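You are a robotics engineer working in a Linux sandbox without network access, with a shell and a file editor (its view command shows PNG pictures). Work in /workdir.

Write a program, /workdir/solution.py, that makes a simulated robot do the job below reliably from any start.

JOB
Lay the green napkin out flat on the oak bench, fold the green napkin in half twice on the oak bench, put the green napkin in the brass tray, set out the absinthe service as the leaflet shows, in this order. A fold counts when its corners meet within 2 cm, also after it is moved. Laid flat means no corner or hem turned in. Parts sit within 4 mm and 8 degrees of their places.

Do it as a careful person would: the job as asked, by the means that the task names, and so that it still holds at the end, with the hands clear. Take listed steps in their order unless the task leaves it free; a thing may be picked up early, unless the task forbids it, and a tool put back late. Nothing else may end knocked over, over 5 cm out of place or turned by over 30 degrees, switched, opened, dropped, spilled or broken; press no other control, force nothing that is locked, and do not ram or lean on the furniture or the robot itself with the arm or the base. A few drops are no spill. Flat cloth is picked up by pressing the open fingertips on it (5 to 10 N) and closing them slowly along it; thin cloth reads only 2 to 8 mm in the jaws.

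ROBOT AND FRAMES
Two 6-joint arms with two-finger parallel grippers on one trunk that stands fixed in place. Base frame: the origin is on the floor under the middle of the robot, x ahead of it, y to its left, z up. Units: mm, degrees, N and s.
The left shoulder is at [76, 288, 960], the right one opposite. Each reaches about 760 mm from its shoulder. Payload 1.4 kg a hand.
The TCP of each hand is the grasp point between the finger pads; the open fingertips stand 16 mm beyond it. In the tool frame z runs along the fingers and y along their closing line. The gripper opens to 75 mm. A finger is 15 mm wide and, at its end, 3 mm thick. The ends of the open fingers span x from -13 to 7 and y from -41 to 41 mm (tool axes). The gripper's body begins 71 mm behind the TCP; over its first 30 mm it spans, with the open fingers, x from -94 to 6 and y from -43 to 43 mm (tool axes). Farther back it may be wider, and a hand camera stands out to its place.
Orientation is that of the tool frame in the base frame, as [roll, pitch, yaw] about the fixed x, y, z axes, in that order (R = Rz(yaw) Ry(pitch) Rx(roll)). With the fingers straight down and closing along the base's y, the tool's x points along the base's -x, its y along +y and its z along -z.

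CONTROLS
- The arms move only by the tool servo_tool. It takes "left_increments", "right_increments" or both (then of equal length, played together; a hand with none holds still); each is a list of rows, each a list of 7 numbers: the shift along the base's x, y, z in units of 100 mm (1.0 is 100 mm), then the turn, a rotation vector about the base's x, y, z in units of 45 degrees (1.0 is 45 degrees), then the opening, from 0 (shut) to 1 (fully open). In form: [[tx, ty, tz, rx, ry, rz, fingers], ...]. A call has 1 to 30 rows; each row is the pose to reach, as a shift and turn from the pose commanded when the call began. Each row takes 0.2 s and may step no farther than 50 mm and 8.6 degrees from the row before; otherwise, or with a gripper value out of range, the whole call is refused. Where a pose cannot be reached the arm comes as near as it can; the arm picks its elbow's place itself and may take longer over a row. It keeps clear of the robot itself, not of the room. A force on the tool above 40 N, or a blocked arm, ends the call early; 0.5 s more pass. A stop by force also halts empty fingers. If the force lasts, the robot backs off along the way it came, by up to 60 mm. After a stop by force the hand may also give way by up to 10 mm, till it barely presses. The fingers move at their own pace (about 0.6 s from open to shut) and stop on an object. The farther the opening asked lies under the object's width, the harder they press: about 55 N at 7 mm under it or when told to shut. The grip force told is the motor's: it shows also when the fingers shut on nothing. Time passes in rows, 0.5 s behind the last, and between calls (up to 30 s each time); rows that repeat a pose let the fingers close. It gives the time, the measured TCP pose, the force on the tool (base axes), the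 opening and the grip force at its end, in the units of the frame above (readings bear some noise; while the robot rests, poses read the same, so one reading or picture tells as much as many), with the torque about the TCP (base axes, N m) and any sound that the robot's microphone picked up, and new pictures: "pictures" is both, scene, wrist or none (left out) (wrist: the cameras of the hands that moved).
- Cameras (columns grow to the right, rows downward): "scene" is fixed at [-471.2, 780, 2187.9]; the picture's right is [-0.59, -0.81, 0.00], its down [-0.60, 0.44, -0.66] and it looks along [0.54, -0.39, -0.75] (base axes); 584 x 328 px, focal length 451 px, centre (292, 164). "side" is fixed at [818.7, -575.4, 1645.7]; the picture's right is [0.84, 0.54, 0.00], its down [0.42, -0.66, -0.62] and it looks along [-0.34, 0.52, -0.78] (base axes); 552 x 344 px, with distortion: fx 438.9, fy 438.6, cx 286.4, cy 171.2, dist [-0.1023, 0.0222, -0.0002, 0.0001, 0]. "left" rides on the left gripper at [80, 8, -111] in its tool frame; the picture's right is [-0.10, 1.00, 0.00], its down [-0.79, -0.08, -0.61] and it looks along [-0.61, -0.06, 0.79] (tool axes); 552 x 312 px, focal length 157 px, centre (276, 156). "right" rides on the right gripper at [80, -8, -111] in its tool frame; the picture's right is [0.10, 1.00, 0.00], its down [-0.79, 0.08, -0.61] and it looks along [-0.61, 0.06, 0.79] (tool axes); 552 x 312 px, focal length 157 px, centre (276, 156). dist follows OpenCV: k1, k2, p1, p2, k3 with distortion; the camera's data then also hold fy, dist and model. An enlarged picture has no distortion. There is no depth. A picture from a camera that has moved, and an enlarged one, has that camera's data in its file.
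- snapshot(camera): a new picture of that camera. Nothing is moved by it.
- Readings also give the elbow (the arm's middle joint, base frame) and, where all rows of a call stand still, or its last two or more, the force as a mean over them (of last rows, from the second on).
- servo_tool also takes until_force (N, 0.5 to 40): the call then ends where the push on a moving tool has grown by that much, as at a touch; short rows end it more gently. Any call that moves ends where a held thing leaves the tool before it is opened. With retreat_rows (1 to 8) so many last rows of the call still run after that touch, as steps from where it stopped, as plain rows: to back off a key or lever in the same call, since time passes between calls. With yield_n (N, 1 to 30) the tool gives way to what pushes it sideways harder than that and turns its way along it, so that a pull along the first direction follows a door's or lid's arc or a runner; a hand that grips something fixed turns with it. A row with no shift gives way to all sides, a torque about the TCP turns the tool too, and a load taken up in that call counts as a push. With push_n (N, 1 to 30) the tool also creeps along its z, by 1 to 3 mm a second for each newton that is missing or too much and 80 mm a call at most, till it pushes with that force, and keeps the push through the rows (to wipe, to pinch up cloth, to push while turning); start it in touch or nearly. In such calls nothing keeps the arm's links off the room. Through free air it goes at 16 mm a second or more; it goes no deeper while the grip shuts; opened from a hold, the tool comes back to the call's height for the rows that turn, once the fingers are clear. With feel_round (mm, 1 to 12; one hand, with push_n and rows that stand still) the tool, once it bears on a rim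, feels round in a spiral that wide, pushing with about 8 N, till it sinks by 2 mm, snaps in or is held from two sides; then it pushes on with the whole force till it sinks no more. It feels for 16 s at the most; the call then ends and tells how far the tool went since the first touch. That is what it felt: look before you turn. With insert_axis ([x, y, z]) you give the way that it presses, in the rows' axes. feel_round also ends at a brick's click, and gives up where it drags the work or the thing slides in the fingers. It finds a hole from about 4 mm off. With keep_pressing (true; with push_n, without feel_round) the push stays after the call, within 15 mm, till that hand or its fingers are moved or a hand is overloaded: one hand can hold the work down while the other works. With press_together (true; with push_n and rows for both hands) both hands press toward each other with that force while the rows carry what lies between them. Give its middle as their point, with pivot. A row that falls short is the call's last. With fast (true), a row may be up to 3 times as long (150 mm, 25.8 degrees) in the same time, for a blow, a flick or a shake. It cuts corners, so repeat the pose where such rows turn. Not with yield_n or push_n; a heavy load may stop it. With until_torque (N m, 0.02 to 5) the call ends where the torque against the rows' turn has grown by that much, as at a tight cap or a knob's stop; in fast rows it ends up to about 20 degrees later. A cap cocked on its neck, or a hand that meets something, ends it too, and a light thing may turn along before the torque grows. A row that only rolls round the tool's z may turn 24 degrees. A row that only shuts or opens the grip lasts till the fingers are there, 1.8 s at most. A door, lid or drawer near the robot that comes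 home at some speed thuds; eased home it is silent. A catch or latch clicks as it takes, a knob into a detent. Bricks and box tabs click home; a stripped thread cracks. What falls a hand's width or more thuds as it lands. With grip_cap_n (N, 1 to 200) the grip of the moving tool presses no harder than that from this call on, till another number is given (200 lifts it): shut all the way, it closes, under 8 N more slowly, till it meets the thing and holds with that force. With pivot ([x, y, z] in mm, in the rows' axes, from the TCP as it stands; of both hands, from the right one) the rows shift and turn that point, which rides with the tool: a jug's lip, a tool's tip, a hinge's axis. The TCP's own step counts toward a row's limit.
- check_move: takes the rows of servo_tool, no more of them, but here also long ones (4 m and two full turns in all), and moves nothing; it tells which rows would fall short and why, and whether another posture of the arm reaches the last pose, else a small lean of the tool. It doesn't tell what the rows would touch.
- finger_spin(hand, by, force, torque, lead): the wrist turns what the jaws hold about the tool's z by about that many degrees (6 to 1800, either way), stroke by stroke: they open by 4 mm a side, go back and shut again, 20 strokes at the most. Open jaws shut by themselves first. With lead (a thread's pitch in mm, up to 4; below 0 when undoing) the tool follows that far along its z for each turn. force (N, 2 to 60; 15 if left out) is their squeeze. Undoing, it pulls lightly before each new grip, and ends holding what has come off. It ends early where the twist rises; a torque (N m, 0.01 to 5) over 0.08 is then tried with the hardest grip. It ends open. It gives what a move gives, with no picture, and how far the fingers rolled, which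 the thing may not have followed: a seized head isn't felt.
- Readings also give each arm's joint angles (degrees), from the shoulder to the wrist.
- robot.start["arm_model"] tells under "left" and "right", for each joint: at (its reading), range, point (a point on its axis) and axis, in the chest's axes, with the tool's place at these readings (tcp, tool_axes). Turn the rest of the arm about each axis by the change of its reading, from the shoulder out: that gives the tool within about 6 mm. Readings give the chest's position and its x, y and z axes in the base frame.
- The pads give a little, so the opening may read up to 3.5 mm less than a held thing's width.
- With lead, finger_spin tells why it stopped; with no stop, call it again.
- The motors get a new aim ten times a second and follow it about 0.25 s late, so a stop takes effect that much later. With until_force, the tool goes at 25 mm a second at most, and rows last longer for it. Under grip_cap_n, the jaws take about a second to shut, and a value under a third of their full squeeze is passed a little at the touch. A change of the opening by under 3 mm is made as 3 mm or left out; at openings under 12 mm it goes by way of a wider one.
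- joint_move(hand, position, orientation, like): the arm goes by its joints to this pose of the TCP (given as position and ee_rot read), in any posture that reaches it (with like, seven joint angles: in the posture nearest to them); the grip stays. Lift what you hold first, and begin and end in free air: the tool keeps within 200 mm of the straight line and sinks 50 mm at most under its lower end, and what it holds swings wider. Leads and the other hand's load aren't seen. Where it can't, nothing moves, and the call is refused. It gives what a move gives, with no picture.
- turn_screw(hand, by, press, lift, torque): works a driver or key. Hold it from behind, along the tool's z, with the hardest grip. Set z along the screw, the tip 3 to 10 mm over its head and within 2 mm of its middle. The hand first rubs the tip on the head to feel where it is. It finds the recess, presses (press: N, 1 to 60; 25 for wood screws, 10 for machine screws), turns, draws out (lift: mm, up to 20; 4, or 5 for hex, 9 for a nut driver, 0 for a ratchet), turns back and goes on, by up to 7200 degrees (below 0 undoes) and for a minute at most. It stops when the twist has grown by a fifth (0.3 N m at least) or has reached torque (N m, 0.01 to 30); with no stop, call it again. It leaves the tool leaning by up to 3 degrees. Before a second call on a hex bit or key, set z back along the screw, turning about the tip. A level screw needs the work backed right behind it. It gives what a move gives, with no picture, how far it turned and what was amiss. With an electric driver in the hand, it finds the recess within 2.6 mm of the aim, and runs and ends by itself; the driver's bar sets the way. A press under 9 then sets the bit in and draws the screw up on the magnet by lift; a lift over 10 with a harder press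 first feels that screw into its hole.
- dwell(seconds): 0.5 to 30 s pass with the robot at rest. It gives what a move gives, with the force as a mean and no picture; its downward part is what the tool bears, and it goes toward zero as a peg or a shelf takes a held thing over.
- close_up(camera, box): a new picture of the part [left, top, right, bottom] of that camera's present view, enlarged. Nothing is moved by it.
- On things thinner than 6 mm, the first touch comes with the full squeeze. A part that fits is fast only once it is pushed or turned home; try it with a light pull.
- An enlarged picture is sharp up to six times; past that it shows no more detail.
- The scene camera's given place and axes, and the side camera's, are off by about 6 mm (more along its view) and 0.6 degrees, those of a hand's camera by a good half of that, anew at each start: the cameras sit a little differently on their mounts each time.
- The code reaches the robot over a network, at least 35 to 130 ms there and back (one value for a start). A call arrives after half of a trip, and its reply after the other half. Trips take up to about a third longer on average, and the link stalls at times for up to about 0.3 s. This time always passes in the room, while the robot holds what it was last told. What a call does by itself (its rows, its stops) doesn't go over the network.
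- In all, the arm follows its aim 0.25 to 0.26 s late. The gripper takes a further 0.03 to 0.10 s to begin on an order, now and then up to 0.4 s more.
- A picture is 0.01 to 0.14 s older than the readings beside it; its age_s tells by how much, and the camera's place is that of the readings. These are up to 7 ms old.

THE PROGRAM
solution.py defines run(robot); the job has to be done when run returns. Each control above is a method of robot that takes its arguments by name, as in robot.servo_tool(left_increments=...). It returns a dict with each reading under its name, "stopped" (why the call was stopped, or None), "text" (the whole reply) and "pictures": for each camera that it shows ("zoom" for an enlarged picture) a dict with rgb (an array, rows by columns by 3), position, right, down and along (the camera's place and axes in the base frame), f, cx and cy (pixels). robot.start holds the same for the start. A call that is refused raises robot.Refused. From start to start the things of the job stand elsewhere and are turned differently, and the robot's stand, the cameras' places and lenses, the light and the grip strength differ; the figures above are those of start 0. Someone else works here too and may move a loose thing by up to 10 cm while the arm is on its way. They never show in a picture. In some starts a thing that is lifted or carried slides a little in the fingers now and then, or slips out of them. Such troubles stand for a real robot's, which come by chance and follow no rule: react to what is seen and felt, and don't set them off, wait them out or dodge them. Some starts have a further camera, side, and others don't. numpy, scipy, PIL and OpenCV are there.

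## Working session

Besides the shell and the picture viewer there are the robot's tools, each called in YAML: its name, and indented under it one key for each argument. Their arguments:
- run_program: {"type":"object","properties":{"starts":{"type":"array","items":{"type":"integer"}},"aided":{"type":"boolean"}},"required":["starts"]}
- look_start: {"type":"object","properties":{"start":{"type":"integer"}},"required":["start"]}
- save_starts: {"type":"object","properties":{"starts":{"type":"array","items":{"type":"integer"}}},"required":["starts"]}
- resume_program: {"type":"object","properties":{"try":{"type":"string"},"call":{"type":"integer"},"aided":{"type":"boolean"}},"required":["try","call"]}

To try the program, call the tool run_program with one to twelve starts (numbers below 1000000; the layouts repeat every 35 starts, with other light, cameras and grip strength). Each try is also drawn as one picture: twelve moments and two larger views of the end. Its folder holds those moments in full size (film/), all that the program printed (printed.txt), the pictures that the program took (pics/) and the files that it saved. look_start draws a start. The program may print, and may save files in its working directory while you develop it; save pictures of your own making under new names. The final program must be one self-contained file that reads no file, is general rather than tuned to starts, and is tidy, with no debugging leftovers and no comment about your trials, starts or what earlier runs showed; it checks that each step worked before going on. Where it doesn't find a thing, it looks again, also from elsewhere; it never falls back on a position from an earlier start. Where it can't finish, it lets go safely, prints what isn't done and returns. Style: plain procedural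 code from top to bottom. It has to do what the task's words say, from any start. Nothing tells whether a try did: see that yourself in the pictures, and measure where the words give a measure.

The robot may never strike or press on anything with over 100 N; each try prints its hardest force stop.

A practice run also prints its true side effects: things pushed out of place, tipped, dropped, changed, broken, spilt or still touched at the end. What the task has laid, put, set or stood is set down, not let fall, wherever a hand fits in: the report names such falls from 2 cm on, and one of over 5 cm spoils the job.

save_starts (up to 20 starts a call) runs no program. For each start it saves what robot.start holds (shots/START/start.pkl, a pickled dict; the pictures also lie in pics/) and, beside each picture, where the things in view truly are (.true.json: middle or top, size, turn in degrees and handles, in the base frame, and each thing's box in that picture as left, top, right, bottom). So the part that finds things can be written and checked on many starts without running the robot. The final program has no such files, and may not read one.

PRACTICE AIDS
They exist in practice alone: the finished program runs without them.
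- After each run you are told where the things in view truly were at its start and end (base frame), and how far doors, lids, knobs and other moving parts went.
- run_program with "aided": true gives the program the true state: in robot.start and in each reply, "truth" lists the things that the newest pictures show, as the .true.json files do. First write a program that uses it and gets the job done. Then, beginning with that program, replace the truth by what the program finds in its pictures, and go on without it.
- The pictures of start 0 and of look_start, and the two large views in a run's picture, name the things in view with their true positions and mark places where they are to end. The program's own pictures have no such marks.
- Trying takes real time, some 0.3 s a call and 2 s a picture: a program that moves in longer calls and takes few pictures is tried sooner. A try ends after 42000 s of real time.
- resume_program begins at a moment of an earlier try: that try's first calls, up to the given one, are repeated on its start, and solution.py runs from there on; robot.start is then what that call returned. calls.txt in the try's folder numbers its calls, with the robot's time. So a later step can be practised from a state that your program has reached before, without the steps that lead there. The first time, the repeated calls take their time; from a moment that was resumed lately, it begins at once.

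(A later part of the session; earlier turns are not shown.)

run_program:
  starts: [468,469,470,471,472,473,474,484,485,487,488,489]
  aided: true

```text
start 468: the program ran to its end; ended at 971 s after 397 calls; force stops 0; side effects: none; picture: runs/126_start468/film.png
truly, at the start (base frame, mm): green napkin middle [449.0, 4.0, 758.0], its own corners [[386.0, 15.0, 736.0], [438.0, -104.0, 736.0], [442.0, 9.0, 806.0], [460.0, 126.0, 736.0]], 18% lying open; oak bench top [537.0, 120.0, 735.0], turned -90.0 degrees; linen tray top [336.0, 347.0, 739.0], turned -114.0 degrees; walnut serving plank middle [478.0, -359.0, 766.0], turned -91.0 degrees; reservoir glass middle [359.0, -404.0, 789.0], turned 163.0 degrees; small carafe middle [225.0, -403.0, 800.0], turned 10.0 degrees; absinthe miniature middle [309.0, -297.0, 784.0], turned -178.0 degrees; dripper bowl middle [241.0, -277.0, 756.0], turned -135.0 degrees; absinthe sugar cube middle [218.0, -488.0, 752.0], turned -35.0 degrees; carafe stopper middle [274.0, -476.0, 759.0], turned 147.0 degrees; stirrer middle [332.0, -471.0, 803.0], turned -91.0 degrees; absinthe board middle [363.0, -358.0, 753.0], turned -91.0 degrees; brass tray middle [336.0, 347.0, 746.0], turned -114.0 degrees; small wooden bin middle [715.0, -366.0, 772.0], turned -123.0 degrees
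truly, at the end (base frame, mm): green napkin middle [325.0, 381.0, 741.0], its own corners [[361.0, 259.0, 742.0], [349.0, 260.0, 740.0], [351.0, 259.0, 741.0], [358.0, 257.0, 741.0]], 26% lying open; oak bench top [537.0, 120.0, 735.0], turned -90.0 degrees; linen tray top [338.0, 383.0, 739.0], turned -117.0 degrees; walnut serving plank middle [478.0, -359.0, 766.0], turned -91.0 degrees; reservoir glass middle [359.0, -404.0, 789.0], turned 163.0 degrees; small carafe middle [225.0, -403.0, 800.0], turned 10.0 degrees; absinthe miniature middle [309.0, -297.0, 784.0], turned -178.0 degrees; dripper bowl middle [241.0, -277.0, 756.0], turned -135.0 degrees; absinthe sugar cube middle [218.0, -488.0, 752.0], turned -35.0 degrees; carafe stopper middle [274.0, -476.0, 759.0], turned 147.0 degrees; stirrer middle [332.0, -471.0, 803.0], turned -91.0 degrees; absinthe board middle [363.0, -358.0, 753.0], turned -91.0 degrees; brass tray middle [338.0, 383.0, 746.0], turned -117.0 degrees
heap 1 0.73 0.97 0.98 FLAT; set l-13 r-3 set l-1 tent [0, -2] strip [  3 377   3 376]; mis 13.6 2; mis 7.7 1; fold 13/13; box [199 189] 13; bite 4.0/2.2 tow 12/12; box [196 194] 11;

start 469: the program ran to its end; ended at 1429 s after 606 calls; force stops 0; side effects: none; picture: runs/126_start469/film.png
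truly, at the start (base frame, mm): green napkin middle [499.0, 104.0, 758.0], its own corners [[436.0, 115.0, 736.0], [488.0, -4.0, 736.0], [492.0, 109.0, 806.0], [510.0, 226.0, 736.0]], 18% lying open; oak bench top [587.0, 220.0, 735.0], turned -90.0 degrees; linen tray top [413.0, 422.0, 739.0], turned -105.0 degrees; walnut serving plank middle [522.0, -163.0, 766.0], turned 82.0 degrees; reservoir glass middle [416.0, -179.0, 789.0], turned 115.0 degrees; small carafe middle [382.0, -295.0, 800.0], turned -105.0 degrees; absinthe miniature middle [436.0, -368.0, 784.0], turned 4.0 degrees; dripper bowl middle [260.0, -162.0, 756.0], turned 50.0 degrees; absinthe sugar cube middle [253.0, -237.0, 752.0], turned 14.0 degrees; carafe stopper middle [536.0, -331.0, 759.0], turned -159.0 degrees; stirrer middle [366.0, -379.0, 804.0], turned -91.0 degrees; absinthe board middle [396.0, -265.0, 753.0], turned -90.0 degrees; brass tray middle [413.0, 422.0, 746.0], turned -105.0 degrees
truly, at the end (base frame, mm): green napkin middle [351.0, 565.0, 741.0], its own corners [[429.0, 466.0, 748.0], [428.0, 464.0, 740.0], [426.0, 464.0, 741.0], [427.0, 468.0, 747.0]], 26% lying open; oak bench top [587.0, 220.0, 735.0], turned -90.0 degrees; linen tray top [338.0, 557.0, 739.0], turned -105.0 degrees; walnut serving plank middle [522.0, -163.0, 766.0], turned 82.0 degrees; reservoir glass middle [416.0, -179.0, 789.0], turned 115.0 degrees; small carafe middle [382.0, -295.0, 800.0], turned -105.0 degrees; absinthe miniature middle [436.0, -368.0, 784.0], turned 4.0 degrees; dripper bowl middle [260.0, -162.0, 756.0], turned 50.0 degrees; absinthe sugar cube middle [253.0, -237.0, 752.0], turned 14.0 degrees; carafe stopper middle [536.0, -331.0, 759.0], turned -159.0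 degrees; stirrer middle [366.0, -379.0, 804.0], turned -91.0 degrees; brass tray middle [338.0, 557.0, 746.0], turned -105.0 degrees; absinthe board middle [396.0, -265.0, 753.0], turned -90.0 degrees; teal t-shirt middle [584.0, 754.0, 783.0], its own corners (two of the hem, then the upper outer ends) [[587.0, 660.0, 743.0], [565.0, 766.0, 741.0], [709.0, 668.0, 751.0], [521.0, 688.0, 740.0]], the middle of its top edge [622.0, 864.0, 743.0], 12% lying open; wash basket middle [607.0, 761.0, 785.0], turned -3.0 degrees
heap 1 0.75 0.84 0.97 untuck l 23 0.96 0.97 0.97 untuck l 23 0.97 0.97 FLAT; set l-8 r-6 tent [0, -4] strip [  5 378   1 373]; mis 17.5 -9; mis 9.0 0; fold 8/7; box [191 189] 5; bite 3.7/2.2 tow 8/4; box [189 188] 17;

start 470: the program ran to its end; ended at 1335 s after 736 calls; force stops 0; side effects: none; picture: runs/126_start470/film.png
truly, at the start (base frame, mm): green napkin middle [449.0, 4.0, 758.0], its own corners [[386.0, 15.0, 736.0], [438.0, -104.0, 736.0], [442.0, 9.0, 806.0], [460.0, 126.0, 736.0]], 18% lying open; oak bench top [537.0, 120.0, 735.0], turned -90.0 degrees; linen tray top [352.0, 366.0, 739.0], turned -99.0 degrees; walnut serving plank middle [484.0, -396.0, 766.0], turned 90.0 degrees; reservoir glass middle [411.0, -159.0, 761.0], turned -166.0 degrees; small carafe middle [348.0, -381.0, 800.0], turned 120.0 degrees; absinthe miniature middle [199.0, -177.0, 750.0], turned -179.0 degrees; dripper bowl middle [270.0, -280.0, 756.0], turned -90.0 degrees; absinthe sugar cube middle [204.0, -309.0, 752.0], turned -35.0 degrees; carafe stopper middle [210.0, -396.0, 759.0], turned 121.0 degrees; stirrer middle [315.0, -479.0, 804.0], turned -90.0 degrees; absinthe board middle [345.0, -365.0, 753.0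], turned -90.0 degrees; small wooden bin middle [668.0, -365.0, 772.0], turned -58.0 degrees; brass tray middle [352.0, 366.0, 746.0], turned -99.0 degrees
truly, at the end (base frame, mm): green napkin middle [337.0, 359.0, 741.0], its own corners [[404.0, 254.0, 742.0], [399.0, 250.0, 740.0], [401.0, 249.0, 741.0], [400.0, 250.0, 742.0]], 25% lying open; oak bench top [537.0, 120.0, 735.0], turned -90.0 degrees; linen tray top [352.0, 366.0, 739.0], turned -99.0 degrees; walnut serving plank middle [484.0, -396.0, 766.0], turned 90.0 degrees; reservoir glass middle [360.0, -290.0, 789.0], turned 106.0 degrees; small carafe middle [348.0, -381.0, 800.0], turned 120.0 degrees; absinthe miniature middle [199.0, -177.0, 750.0], turned -179.0 degrees; dripper bowl middle [270.0, -280.0, 756.0], turned -90.0 degrees; absinthe sugar cube middle [204.0, -309.0, 752.0], turned -35.0 degrees; carafe stopper middle [210.0, -396.0, 759.0], turned 121.0 degrees; stirrer middle [315.0, -479.0, 804.0], turned -90.0 degrees; absinthe board middle [345.0, -365.0, 753.0], turned -90.0 degrees; brass tray middle [352.0, 366.0, 746.0], turned -99.0 degrees; small wooden bin middle [668.0, -365.0, 772.0], turned -58.0 degrees
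heap 1 0.77 0.79 0.97 0.97 0.98 0.99 FLAT; set l-15 r-2 set l-2 tent [1, 0] strip [  7 375   4 373]; mis 16.6 2; mis 8.6 0; fold 8/8; box [191 190] 8; bite 4.3/2.3 tow 7/6; box [188 187] 14;

start 471: the program ran to its end; ended at 912 s after 401 calls; force stops 0; side effects: none; picture: runs/126_start471/film.png
truly, at the start (base frame, mm): green napkin middle [499.0, 104.0, 758.0], its own corners [[436.0, 115.0, 736.0], [488.0, -4.0, 736.0], [492.0, 109.0, 806.0], [510.0, 226.0, 736.0]], 18% lying open; oak bench top [587.0, 220.0, 735.0], turned -90.0 degrees; linen tray top [421.0, 402.0, 739.0], turned -92.0 degrees; walnut serving plank middle [499.0, -253.0, 766.0], turned -88.0 degrees; reservoir glass middle [395.0, -162.0, 789.0], turned -88.0 degrees; small carafe middle [248.0, -340.0, 800.0], turned 64.0 degrees; absinthe miniature middle [422.0, -331.0, 784.0], turned 166.0 degrees; dripper bowl middle [242.0, -250.0, 756.0], turned -75.0 degrees; absinthe sugar cube middle [283.0, -132.0, 752.0], turned 41.0 degrees; carafe stopper middle [346.0, -284.0, 759.0], turned -14.0 degrees; stirrer middle [359.0, -373.0, 803.0], turned -88.0 degrees; absinthe board middle [384.0, -258.0, 753.0], turned -88.0 degrees; brass tray middle [421.0, 402.0, 746.0], turned -92.0 degrees
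truly, at the end (base frame, mm): green napkin middle [418.0, 451.0, 743.0], its own corners [[498.0, 369.0, 743.0], [497.0, 353.0, 740.0], [509.0, 355.0, 742.0], [501.0, 364.0, 742.0]], 26% lying open; oak bench top [587.0, 220.0, 735.0], turned -90.0 degrees; linen tray top [421.0, 451.0, 739.0], turned -92.0 degrees; walnut serving plank middle [499.0, -253.0, 766.0], turned -88.0 degrees; reservoir glass middle [395.0, -162.0, 789.0], turned -88.0 degrees; small carafe middle [248.0, -340.0, 800.0], turned 64.0 degrees; absinthe miniature middle [422.0, -331.0, 784.0], turned 166.0 degrees; dripper bowl middle [242.0, -250.0, 756.0], turned -75.0 degrees; absinthe sugar cube middle [372.0, -232.0, 752.0], turned -90.0 degrees; carafe stopper middle [346.0, -284.0, 759.0], turned -14.0 degrees; stirrer middle [359.0, -373.0, 803.0], turned -88.0 degrees; brass tray middle [421.0, 451.0, 746.0], turned -92.0 degrees; absinthe board middle [384.0, -258.0, 753.0], turned -88.0 degrees; absinthe leaflet middle [837.0, 367.0, 868.0], turned -98.0 degrees
heap 1 0.75 0.82 0.99 FLAT; set l-15 r0 set l0 set l-12 set l-4 tent [-6, 7] strip [  5 372  16 374]; mis 15.4 4; mis 10.3 -3; fold 16/16; box [189 192] 11; bite 4.5/2.2 tow 18/18; box [190 198] 21;

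start 472: the program ran to its end; ended at 1621 s after 678 calls; force stops 0; side effects: none; picture: runs/126_start472/film.png
truly, at the start (base frame, mm): green napkin middle [499.0, 104.0, 758.0], its own corners [[436.0, 115.0, 736.0], [488.0, -4.0, 736.0], [492.0, 109.0, 806.0], [510.0, 226.0, 736.0]], 18% lying open; oak bench top [587.0, 220.0, 735.0], turned -90.0 degrees; linen tray top [390.0, 345.0, 739.0], turned -58.0 degrees; walnut serving plank middle [510.0, -265.0, 766.0], turned -90.0 degrees; reservoir glass middle [385.0, -56.0, 762.0], turned -131.0 degrees; small carafe middle [392.0, -224.0, 800.0], turned -43.0 degrees; absinthe miniature middle [243.0, -281.0, 784.0], turned 88.0 degrees; dripper bowl middle [285.0, -185.0, 756.0], turned 56.0 degrees; absinthe sugar cube middle [402.0, -357.0, 752.0], turned 48.0 degrees; carafe stopper middle [311.0, -392.0, 759.0], turned -16.0 degrees; stirrer middle [365.0, -377.0, 803.0], turned -90.0 degrees; absinthe board middle [395.0, -265.0, 753.0], turned -90.0 degrees; brass tray middle [390.0, 345.0, 746.0], turned -58.0 degrees
truly, at the end (base frame, mm): green napkin middle [405.0, 491.0, 741.0], its own corners [[405.0, 365.0, 743.0], [400.0, 364.0, 740.0], [402.0, 365.0, 740.0], [401.0, 368.0, 744.0]], 26% lying open; oak bench top [587.0, 220.0, 735.0], turned -90.0 degrees; linen tray top [390.0, 488.0, 739.0], turned -51.0 degrees; walnut serving plank middle [510.0, -265.0, 766.0], turned -90.0 degrees; reservoir glass middle [377.0, -186.0, 770.0], turned 178.0 degrees; small carafe middle [391.0, -258.0, 800.0], turned -39.0 degrees; absinthe miniature middle [243.0, -281.0, 784.0], turned 88.0 degrees; dripper bowl middle [285.0, -185.0, 756.0], turned 56.0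 degrees; absinthe sugar cube middle [402.0, -357.0, 752.0], turned 48.0 degrees; carafe stopper middle [311.0, -392.0, 759.0], turned -16.0 degrees; stirrer middle [365.0, -377.0, 803.0], turned -90.0 degrees; absinthe board middle [395.0, -265.0, 753.0], turned -90.0 degrees; brass tray middle [390.0, 488.0, 746.0], turned -51.0 degrees
heap 1 0.82 0.81 0.91 0.92 untuck l 54 0.92 0.92 0.94 0.96 0.96 FLAT; set l-8 r-3 tent [-2, 3] strip [  7 377   2 373]; mis 15.9 2; mis 9.4 0; fold 7/6; box [192 193] 9; bite 2.9/2.9 tow 6/5; box [193 190] 17;

start 473: the program ran to its end; ended at 1592 s after 699 calls; force stops 0; side effects: none; picture: runs/126_start473/film.png
truly, at the start (base frame, mm): green napkin middle [501.0, 104.0, 758.0], its own corners [[436.0, 114.0, 736.0], [488.0, -4.0, 736.0], [503.0, 130.0, 800.0], [511.0, 225.0, 736.0]], 18% lying open; oak bench top [587.0, 220.0, 735.0], turned -90.0 degrees; linen tray top [430.0, 361.0, 739.0], turned -82.0 degrees; walnut serving plank middle [507.0, -249.0, 766.0], turned -87.0 degrees; reservoir glass middle [402.0, -159.0, 789.0], turned -87.0 degrees; small carafe middle [292.0, -220.0, 800.0], turned -5.0 degrees; absinthe miniature middle [378.0, -331.0, 784.0], turned -88.0 degrees; dripper bowl middle [297.0, -137.0, 756.0], turned 67.0 degrees; absinthe sugar cube middle [207.0, -231.0, 743.0], turned -82.0 degrees; carafe stopper middle [269.0, -387.0, 759.0], turned 133.0 degrees; stirrer middle [368.0, -368.0, 803.0], turned -87.0 degrees; absinthe board middle [392.0, -255.0, 753.0], turned -87.0 degrees; brass tray middle [430.0, 361.0, 746.0], turned -82.0 degrees
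truly, at the end (base frame, mm): green napkin middle [341.0, 468.0, 741.0], its own corners [[426.0, 376.0, 743.0], [422.0, 372.0, 740.0], [426.0, 372.0, 741.0], [425.0, 374.0, 742.0]], 26% lying open; oak bench top [587.0, 220.0, 735.0], turned -90.0 degrees; linen tray top [355.0, 475.0, 739.0], turned -88.0 degrees; walnut serving plank middle [507.0, -249.0, 766.0], turned -87.0 degrees; reservoir glass middle [402.0, -159.0, 789.0], turned -87.0 degrees; small carafe middle [292.0, -220.0, 800.0], turned -5.0 degrees; absinthe miniature middle [378.0, -331.0, 784.0], turned -88.0 degrees; dripper bowl middle [406.0, -251.0, 756.0], turned 51.0 degrees; absinthe sugar cube middle [207.0, -231.0, 743.0], turned -82.0 degrees; carafe stopper middle [269.0, -387.0, 759.0], turned 133.0 degrees; stirrer middle [368.0, -368.0, 803.0], turned -87.0 degrees; brass tray middle [355.0, 475.0, 746.0], turned -88.0 degrees; absinthe board middle [392.0, -255.0, 753.0], turned -87.0 degrees
heap 1 0.73 0.8 0.89 0.94 untuck r 45 0.83 0.89 0.88 untuck r 35 0.96 0.97 0.98 FLAT; set l-2 r0 tent [3, -1] strip [  4 374   9 375]; mis 16.8 1; mis 8.8 -3; fold 9/9; box [187 191] 5; bite 3.8/2.3 tow 6/6; box [193 195] 8;

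start 474: the program ran to its end; ended at 890 s after 375 calls; force stops 0; side effects: none; picture: runs/126_start474/film.png
truly, at the start (base frame, mm): green napkin middle [451.0, 104.0, 758.0], its own corners [[386.0, 114.0, 736.0], [438.0, -4.0, 736.0], [442.0, 110.0, 806.0], [447.0, 231.0, 740.0]], 18% lying open; oak bench top [537.0, 220.0, 735.0], turned -90.0 degrees; linen tray top [374.0, 341.0, 739.0], turned -107.0 degrees; walnut serving plank middle [464.0, -155.0, 766.0], turned 90.0 degrees; reservoir glass middle [207.0, -343.0, 789.0], turned 90.0 degrees; small carafe middle [324.0, -240.0, 800.0], turned -90.0 degrees; absinthe miniature middle [207.0, -236.0, 784.0], turned -138.0 degrees; dripper bowl middle [264.0, -143.0, 756.0], turned 151.0 degrees; absinthe sugar cube middle [355.0, -370.0, 752.0], turned -151.0 degrees; carafe stopper middle [191.0, -169.0, 759.0], turned 75.0 degrees; stirrer middle [318.0, -367.0, 803.0], turned -86.0 degrees; absinthe board middle [339.0, -253.0, 753.0], turned -86.0 degrees; brass tray middle [374.0, 341.0, 746.0], turned -107.0 degrees
truly, at the end (base frame, mm): green napkin middle [345.0, 560.0, 741.0], its own corners [[404.0, 450.0, 748.0], [401.0, 447.0, 740.0], [401.0, 446.0, 741.0], [403.0, 447.0, 741.0]], 26% lying open; oak bench top [537.0, 220.0, 735.0], turned -90.0 degrees; linen tray top [336.0, 558.0, 739.0], turned -116.0 degrees; walnut serving plank middle [464.0, -155.0, 766.0], turned 90.0 degrees; reservoir glass middle [207.0, -343.0, 789.0], turned 90.0 degrees; small carafe middle [324.0, -240.0, 800.0], turned -90.0 degrees; absinthe miniature middle [207.0, -236.0, 784.0], turned -138.0 degrees; dripper bowl middle [415.0, -331.0, 756.0], turned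 150.0 degrees; absinthe sugar cube middle [355.0, -370.0, 752.0], turned -151.0 degrees; carafe stopper middle [191.0, -169.0, 759.0], turned 75.0 degrees; stirrer middle [318.0, -367.0, 803.0], turned -86.0 degrees; brass tray middle [336.0, 558.0, 746.0], turned -116.0 degrees; absinthe board middle [339.0, -253.0, 753.0], turned -86.0 degrees; small wooden bin middle [664.0, -254.0, 772.0], turned -109.0 degrees; teal t-shirt middle [550.0, 788.0, 783.0], its own corners (two of the hem, then the upper outer ends) [[544.0, 694.0, 742.0], [533.0, 802.0, 741.0], [666.0, 689.0, 751.0], [480.0, 729.0, 740.0]], the middle of its top edge [599.0, 893.0, 743.0], 12% lying open
heap 1 0.75 0.86 1.0 FLAT; set l-6 r-4 tent [2, -6] strip [  6 378   1 376]; mis 14.2 -4; mis 9.2 -1; fold 8/3; box [191 188] 4; bite 3.4/3.2 tow 9/5; box [191 191] 20;

start 484: the program ran to its end; ended at 1374 s after 566 calls; force stops 0; side effects: none; picture: runs/126_start484/film.png
truly, at the start (base frame, mm): green napkin middle [549.0, 54.0, 758.0], its own corners [[486.0, 65.0, 736.0], [538.0, -54.0, 736.0], [542.0, 59.0, 806.0], [560.0, 176.0, 736.0]], 18% lying open; oak bench top [637.0, 170.0, 735.0], turned -90.0 degrees; linen tray top [466.0, 349.0, 739.0], turned -93.0 degrees; walnut serving plank middle [560.0, -315.0, 766.0], turned -90.0 degrees; reservoir glass middle [460.0, -220.0, 789.0], turned -90.0 degrees; small carafe middle [460.0, -305.0, 800.0], turned -90.0 degrees; absinthe miniature middle [408.0, -368.0, 784.0], turned -29.0 degrees; dripper bowl middle [337.0, -212.0, 756.0], turned 90.0 degrees; absinthe sugar cube middle [388.0, -168.0, 747.0], turned -50.0 degrees; carafe stopper middle [283.0, -418.0, 759.0], turned 20.0 degrees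; stirrer middle [415.0, -429.0, 804.0], turned -90.0 degrees; absinthe board middle [445.0, -315.0, 753.0], turned -90.0 degrees; brass tray middle [466.0, 349.0, 746.0], turned -93.0 degrees
truly, at the end (base frame, mm): green napkin middle [661.0, -90.0, 750.0], its own corners [[635.0, -16.0, 736.0], [621.0, -99.0, 737.0], [748.0, -119.0, 736.0], [588.0, -102.0, 738.0]], 17% lying open; oak bench top [637.0, 170.0, 735.0], turned -90.0 degrees; linen tray top [465.0, 402.0, 739.0], turned -93.0 degrees; walnut serving plank middle [560.0, -315.0, 766.0], turned -90.0 degrees; reservoir glass middle [460.0, -220.0, 789.0], turned -90.0 degrees; small carafe middle [460.0, -305.0, 800.0], turned -90.0 degrees; absinthe miniature middle [408.0, -368.0, 784.0], turned -29.0 degrees; dripper bowl middle [337.0, -212.0, 756.0], turned 90.0 degrees; absinthe sugar cube middle [315.0, -280.0, 752.0], turned -88.0 degrees; carafe stopper middle [283.0, -418.0, 759.0], turned 20.0 degrees; stirrer middle [415.0, -429.0, 804.0], turned -90.0 degrees; brass tray middle [465.0, 402.0, 746.0], turned -93.0 degrees; absinthe board middle [445.0, -315.0, 753.0], turned -90.0 degrees; small wooden bin middle [820.0, -351.0, 772.0], turned -119.0 degrees
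heap 1 0.73 0.73 pair -1.0 0.84 0.97 0.94 0.98 0.97 0.98 0.97 pair 1.0 0.17 NOT the napkin does not lie flat

start 485: the program ran to its end; ended at 868 s after 368 calls; force stops 0; side effects: none; picture: runs/126_start485/film.png
truly, at the start (base frame, mm): green napkin middle [451.0, 54.0, 758.0], its own corners [[386.0, 65.0, 736.0], [438.0, -54.0, 736.0], [450.0, 75.0, 801.0], [472.0, 169.0, 738.0]], 18% lying open; oak bench top [537.0, 170.0, 735.0], turned -90.0 degrees; linen tray top [368.0, 274.0, 739.0], turned -71.0 degrees; walnut serving plank middle [471.0, -315.0, 766.0], turned -91.0 degrees; reservoir glass middle [326.0, -209.0, 789.0], turned -71.0 degrees; small carafe middle [359.0, -363.0, 800.0], turned -89.0 degrees; absinthe miniature middle [281.0, -425.0, 784.0], turned -91.0 degrees; dripper bowl middle [207.0, -414.0, 756.0], turned -19.0 degrees; absinthe sugar cube middle [196.0, -277.0, 752.0], turned 18.0 degrees; carafe stopper middle [245.0, -206.0, 759.0], turned 0.0 degrees; stirrer middle [325.0, -427.0, 803.0], turned -91.0 degrees; absinthe board middle [356.0, -314.0, 753.0], turned -91.0 degrees; brass tray middle [368.0, 274.0, 746.0], turned -71.0 degrees; small wooden bin middle [658.0, -342.0, 772.0], turned -74.0 degrees
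truly, at the end (base frame, mm): green napkin middle [355.0, 409.0, 741.0], its own corners [[318.0, 286.0, 743.0], [310.0, 293.0, 741.0], [308.0, 292.0, 743.0], [317.0, 290.0, 742.0]], 26% lying open; oak bench top [537.0, 170.0, 735.0], turned -90.0 degrees; linen tray top [354.0, 412.0, 739.0], turned -67.0 degrees; walnut serving plank middle [471.0, -315.0, 766.0], turned -91.0 degrees; reservoir glass middle [326.0, -209.0, 789.0], turned -71.0 degrees; small carafe middle [359.0, -363.0, 800.0], turned -89.0 degrees; absinthe miniature middle [281.0, -425.0, 784.0], turned -91.0 degrees; dripper bowl middle [207.0, -414.0, 756.0], turned -19.0 degrees; absinthe sugar cube middle [196.0, -277.0, 752.0], turned 18.0 degrees; carafe stopper middle [245.0, -206.0, 759.0], turned 0.0 degrees; stirrer middle [325.0, -427.0, 803.0], turned -91.0 degrees; absinthe board middle [356.0, -314.0, 753.0], turned -91.0 degrees; brass tray middle [354.0, 412.0, 746.0], turned -67.0 degrees; small wooden bin middle [658.0, -342.0, 772.0], turned -74.0 degrees
heap 1 0.78 0.9 1.0 FLAT; set l-11 r-4 set l-2 tent [-4, 3] strip [  4 375   5 375]; mis 11.0 3; mis 8.6 6; fold 13/13; box [197 189] 7; bite 3.5/1.9 tow 12/12; box [190 195] 17;

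start 487: the program ran to its end; ended at 974 s after 400 calls; force stops 0; side effects: none; picture: runs/126_start487/film.png
truly, at the start (base frame, mm): green napkin middle [499.0, 104.0, 758.0], its own corners [[436.0, 115.0, 736.0], [488.0, -4.0, 736.0], [492.0, 109.0, 806.0], [510.0, 226.0, 736.0]], 18% lying open; oak bench top [587.0, 220.0, 735.0], turned -90.0 degrees; linen tray top [431.0, 451.0, 739.0], turned -68.0 degrees; walnut serving plank middle [525.0, -159.0, 766.0], turned -89.0 degrees; reservoir glass middle [398.0, -158.0, 789.0], turned -91.0 degrees; small carafe middle [269.0, -159.0, 800.0], turned 122.0 degrees; absinthe miniature middle [507.0, -366.0, 784.0], turned 49.0 degrees; dripper bowl middle [249.0, -367.0, 756.0], turned -31.0 degrees; absinthe sugar cube middle [479.0, -319.0, 752.0], turned 37.0 degrees; carafe stopper middle [448.0, -256.0, 759.0], turned -132.0 degrees; stirrer middle [350.0, -364.0, 803.0], turned -91.0 degrees; absinthe board middle [382.0, -252.0, 753.0], turned -91.0 degrees; brass tray middle [431.0, 451.0, 746.0], turned -68.0 degrees; small wooden bin middle [721.0, -270.0, 772.0], turned -87.0 degrees
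truly, at the end (base frame, mm): green napkin middle [466.0, 228.0, 751.0], its own corners [[480.0, 177.0, 736.0], [422.0, 302.0, 736.0], [467.0, 256.0, 776.0], [455.0, 130.0, 736.0]], 24% lying open; oak bench top [587.0, 220.0, 735.0], turned -90.0 degrees; linen tray top [340.0, 559.0, 739.0], turned -79.0 degrees; walnut serving plank middle [525.0, -159.0, 766.0], turned -89.0 degrees; reservoir glass middle [349.0, -229.0, 789.0], turned -92.0 degrees; small carafe middle [269.0, -159.0, 800.0], turned 122.0 degrees; absinthe miniature middle [507.0, -366.0, 784.0], turned 49.0 degrees; dripper bowl middle [249.0, -367.0, 756.0], turned -31.0 degrees; absinthe sugar cube middle [479.0, -319.0, 752.0], turned 37.0 degrees; carafe stopper middle [448.0, -256.0, 759.0], turned -132.0 degrees; stirrer middle [350.0, -364.0, 803.0], turned -91.0 degrees; brass tray middle [340.0, 559.0, 746.0], turned -79.0 degrees; absinthe board middle [382.0, -252.0, 753.0], turned -91.0 degrees; small wooden bin middle [721.0, -270.0, 772.0], turned -87.0 degrees
heap 1 0.66 doubled right heap 1 0.25 doubled right doubled right heap 1 0.24 NOT the napkin does not lie flat

start 488: the program ran to its end; ended at 1160 s after 474 calls; force stops 0; side effects: none; picture: runs/126_start488/film.png
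truly, at the start (base frame, mm): green napkin middle [499.0, 104.0, 758.0], its own corners [[436.0, 115.0, 736.0], [488.0, -4.0, 736.0], [492.0, 109.0, 806.0], [510.0, 226.0, 736.0]], 18% lying open; oak bench top [587.0, 220.0, 735.0], turned -90.0 degrees; linen tray top [391.0, 362.0, 739.0], turned -78.0 degrees; walnut serving plank middle [512.0, -249.0, 766.0], turned -85.0 degrees; reservoir glass middle [283.0, -278.0, 789.0], turned 100.0 degrees; small carafe middle [411.0, -248.0, 800.0], turned -85.0 degrees; absinthe miniature middle [235.0, -144.0, 784.0], turned -42.0 degrees; dripper bowl middle [310.0, -147.0, 756.0], turned 140.0 degrees; absinthe sugar cube middle [435.0, -375.0, 752.0], turned 51.0 degrees; carafe stopper middle [288.0, -340.0, 759.0], turned 122.0 degrees; stirrer middle [377.0, -376.0, 803.0], turned -85.0 degrees; absinthe board middle [397.0, -260.0, 753.0], turned -85.0 degrees; brass tray middle [391.0, 362.0, 746.0], turned -78.0 degrees
truly, at the end (base frame, mm): green napkin middle [444.0, 158.0, 751.0], its own corners [[365.0, 179.0, 736.0], [418.0, 92.0, 738.0], [433.0, 203.0, 741.0], [442.0, 197.0, 752.0]], 21% lying open; oak bench top [587.0, 220.0, 735.0], turned -90.0 degrees; linen tray top [388.0, 465.0, 739.0], turned -76.0 degrees; walnut serving plank middle [512.0, -249.0, 766.0], turned -85.0 degrees; reservoir glass middle [283.0, -278.0, 789.0], turned 100.0 degrees; small carafe middle [411.0, -248.0, 800.0], turned -85.0 degrees; absinthe miniature middle [369.0, -188.0, 784.0], turned -42.0 degrees; dripper bowl middle [292.0, -195.0, 756.0], turned 139.0 degrees; absinthe sugar cube middle [435.0, -375.0, 752.0], turned 51.0 degrees; carafe stopper middle [288.0, -340.0, 759.0], turned 122.0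 degrees; stirrer middle [377.0, -376.0, 803.0], turned -85.0 degrees; absinthe board middle [397.0, -260.0, 753.0], turned -85.0 degrees
heap 1 0.74 0.72 pair 1.0 0.76 0.75 0.74 doubled right heap 1 0.21 NOT the napkin does not lie flat

start 489: the program ran to its end; ended at 1004 s after 431 calls; force stops 0; side effects: none; picture: runs/126_start489/film.png
truly, at the start (base frame, mm): green napkin middle [499.0, 104.0, 758.0], its own corners [[436.0, 115.0, 736.0], [488.0, -4.0, 736.0], [492.0, 109.0, 806.0], [510.0, 226.0, 736.0]], 18% lying open; oak bench top [587.0, 220.0, 735.0], turned -90.0 degrees; linen tray top [424.0, 410.0, 739.0], turned -111.0 degrees; walnut serving plank middle [510.0, -265.0, 766.0], turned -90.0 degrees; reservoir glass middle [267.0, -340.0, 789.0], turned 115.0 degrees; small carafe middle [242.0, -246.0, 800.0], turned 172.0 degrees; absinthe miniature middle [312.0, -213.0, 784.0], turned 117.0 degrees; dripper bowl middle [393.0, -253.0, 756.0], turned 38.0 degrees; absinthe sugar cube middle [220.0, -176.0, 743.0], turned 175.0 degrees; carafe stopper middle [316.0, -118.0, 750.0], turned -113.0 degrees; stirrer middle [365.0, -379.0, 803.0], turned -90.0 degrees; absinthe board middle [395.0, -265.0, 753.0], turned -90.0 degrees; brass tray middle [424.0, 410.0, 746.0], turned -111.0 degrees
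truly, at the end (base frame, mm): green napkin middle [413.0, 461.0, 741.0], its own corners [[441.0, 348.0, 743.0], [443.0, 336.0, 740.0], [442.0, 335.0, 741.0], [439.0, 339.0, 742.0]], 26% lying open; oak bench top [587.0, 220.0, 735.0], turned -90.0 degrees; linen tray top [429.0, 469.0, 739.0], turned -116.0 degrees; walnut serving plank middle [510.0, -265.0, 766.0], turned -90.0 degrees; reservoir glass middle [267.0, -340.0, 789.0], turned 115.0 degrees; small carafe middle [242.0, -246.0, 800.0], turned 173.0 degrees; absinthe miniature middle [312.0, -213.0, 784.0], turned 117.0 degrees; dripper bowl middle [393.0, -253.0, 756.0], turned 38.0 degrees; absinthe sugar cube middle [220.0, -176.0, 743.0], turned 175.0 degrees; carafe stopper middle [395.0, -330.0, 759.0], turned -115.0 degrees; stirrer middle [365.0, -379.0, 803.0], turned -90.0 degrees; brass tray middle [429.0, 469.0, 746.0], turned -116.0 degrees; absinthe board middle [395.0, -265.0, 753.0], turned -90.0 degrees; small wooden bin middle [667.0, -294.0, 772.0], turned -94.0 degrees
heap 1 0.8 0.88 0.99 0.98 FLAT; set l-5 r-9 set r0 tent [-3, -3] strip [  6 373   2 372]; mis 15.9 -1; mis 9.5 -3; fold 4/4; box [192 189] 7; bite 0.0/0.0 tow 5/4; box [188 192] 12; bite 2.4/1.9 tow 13/13; box [189 193] 9;
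```

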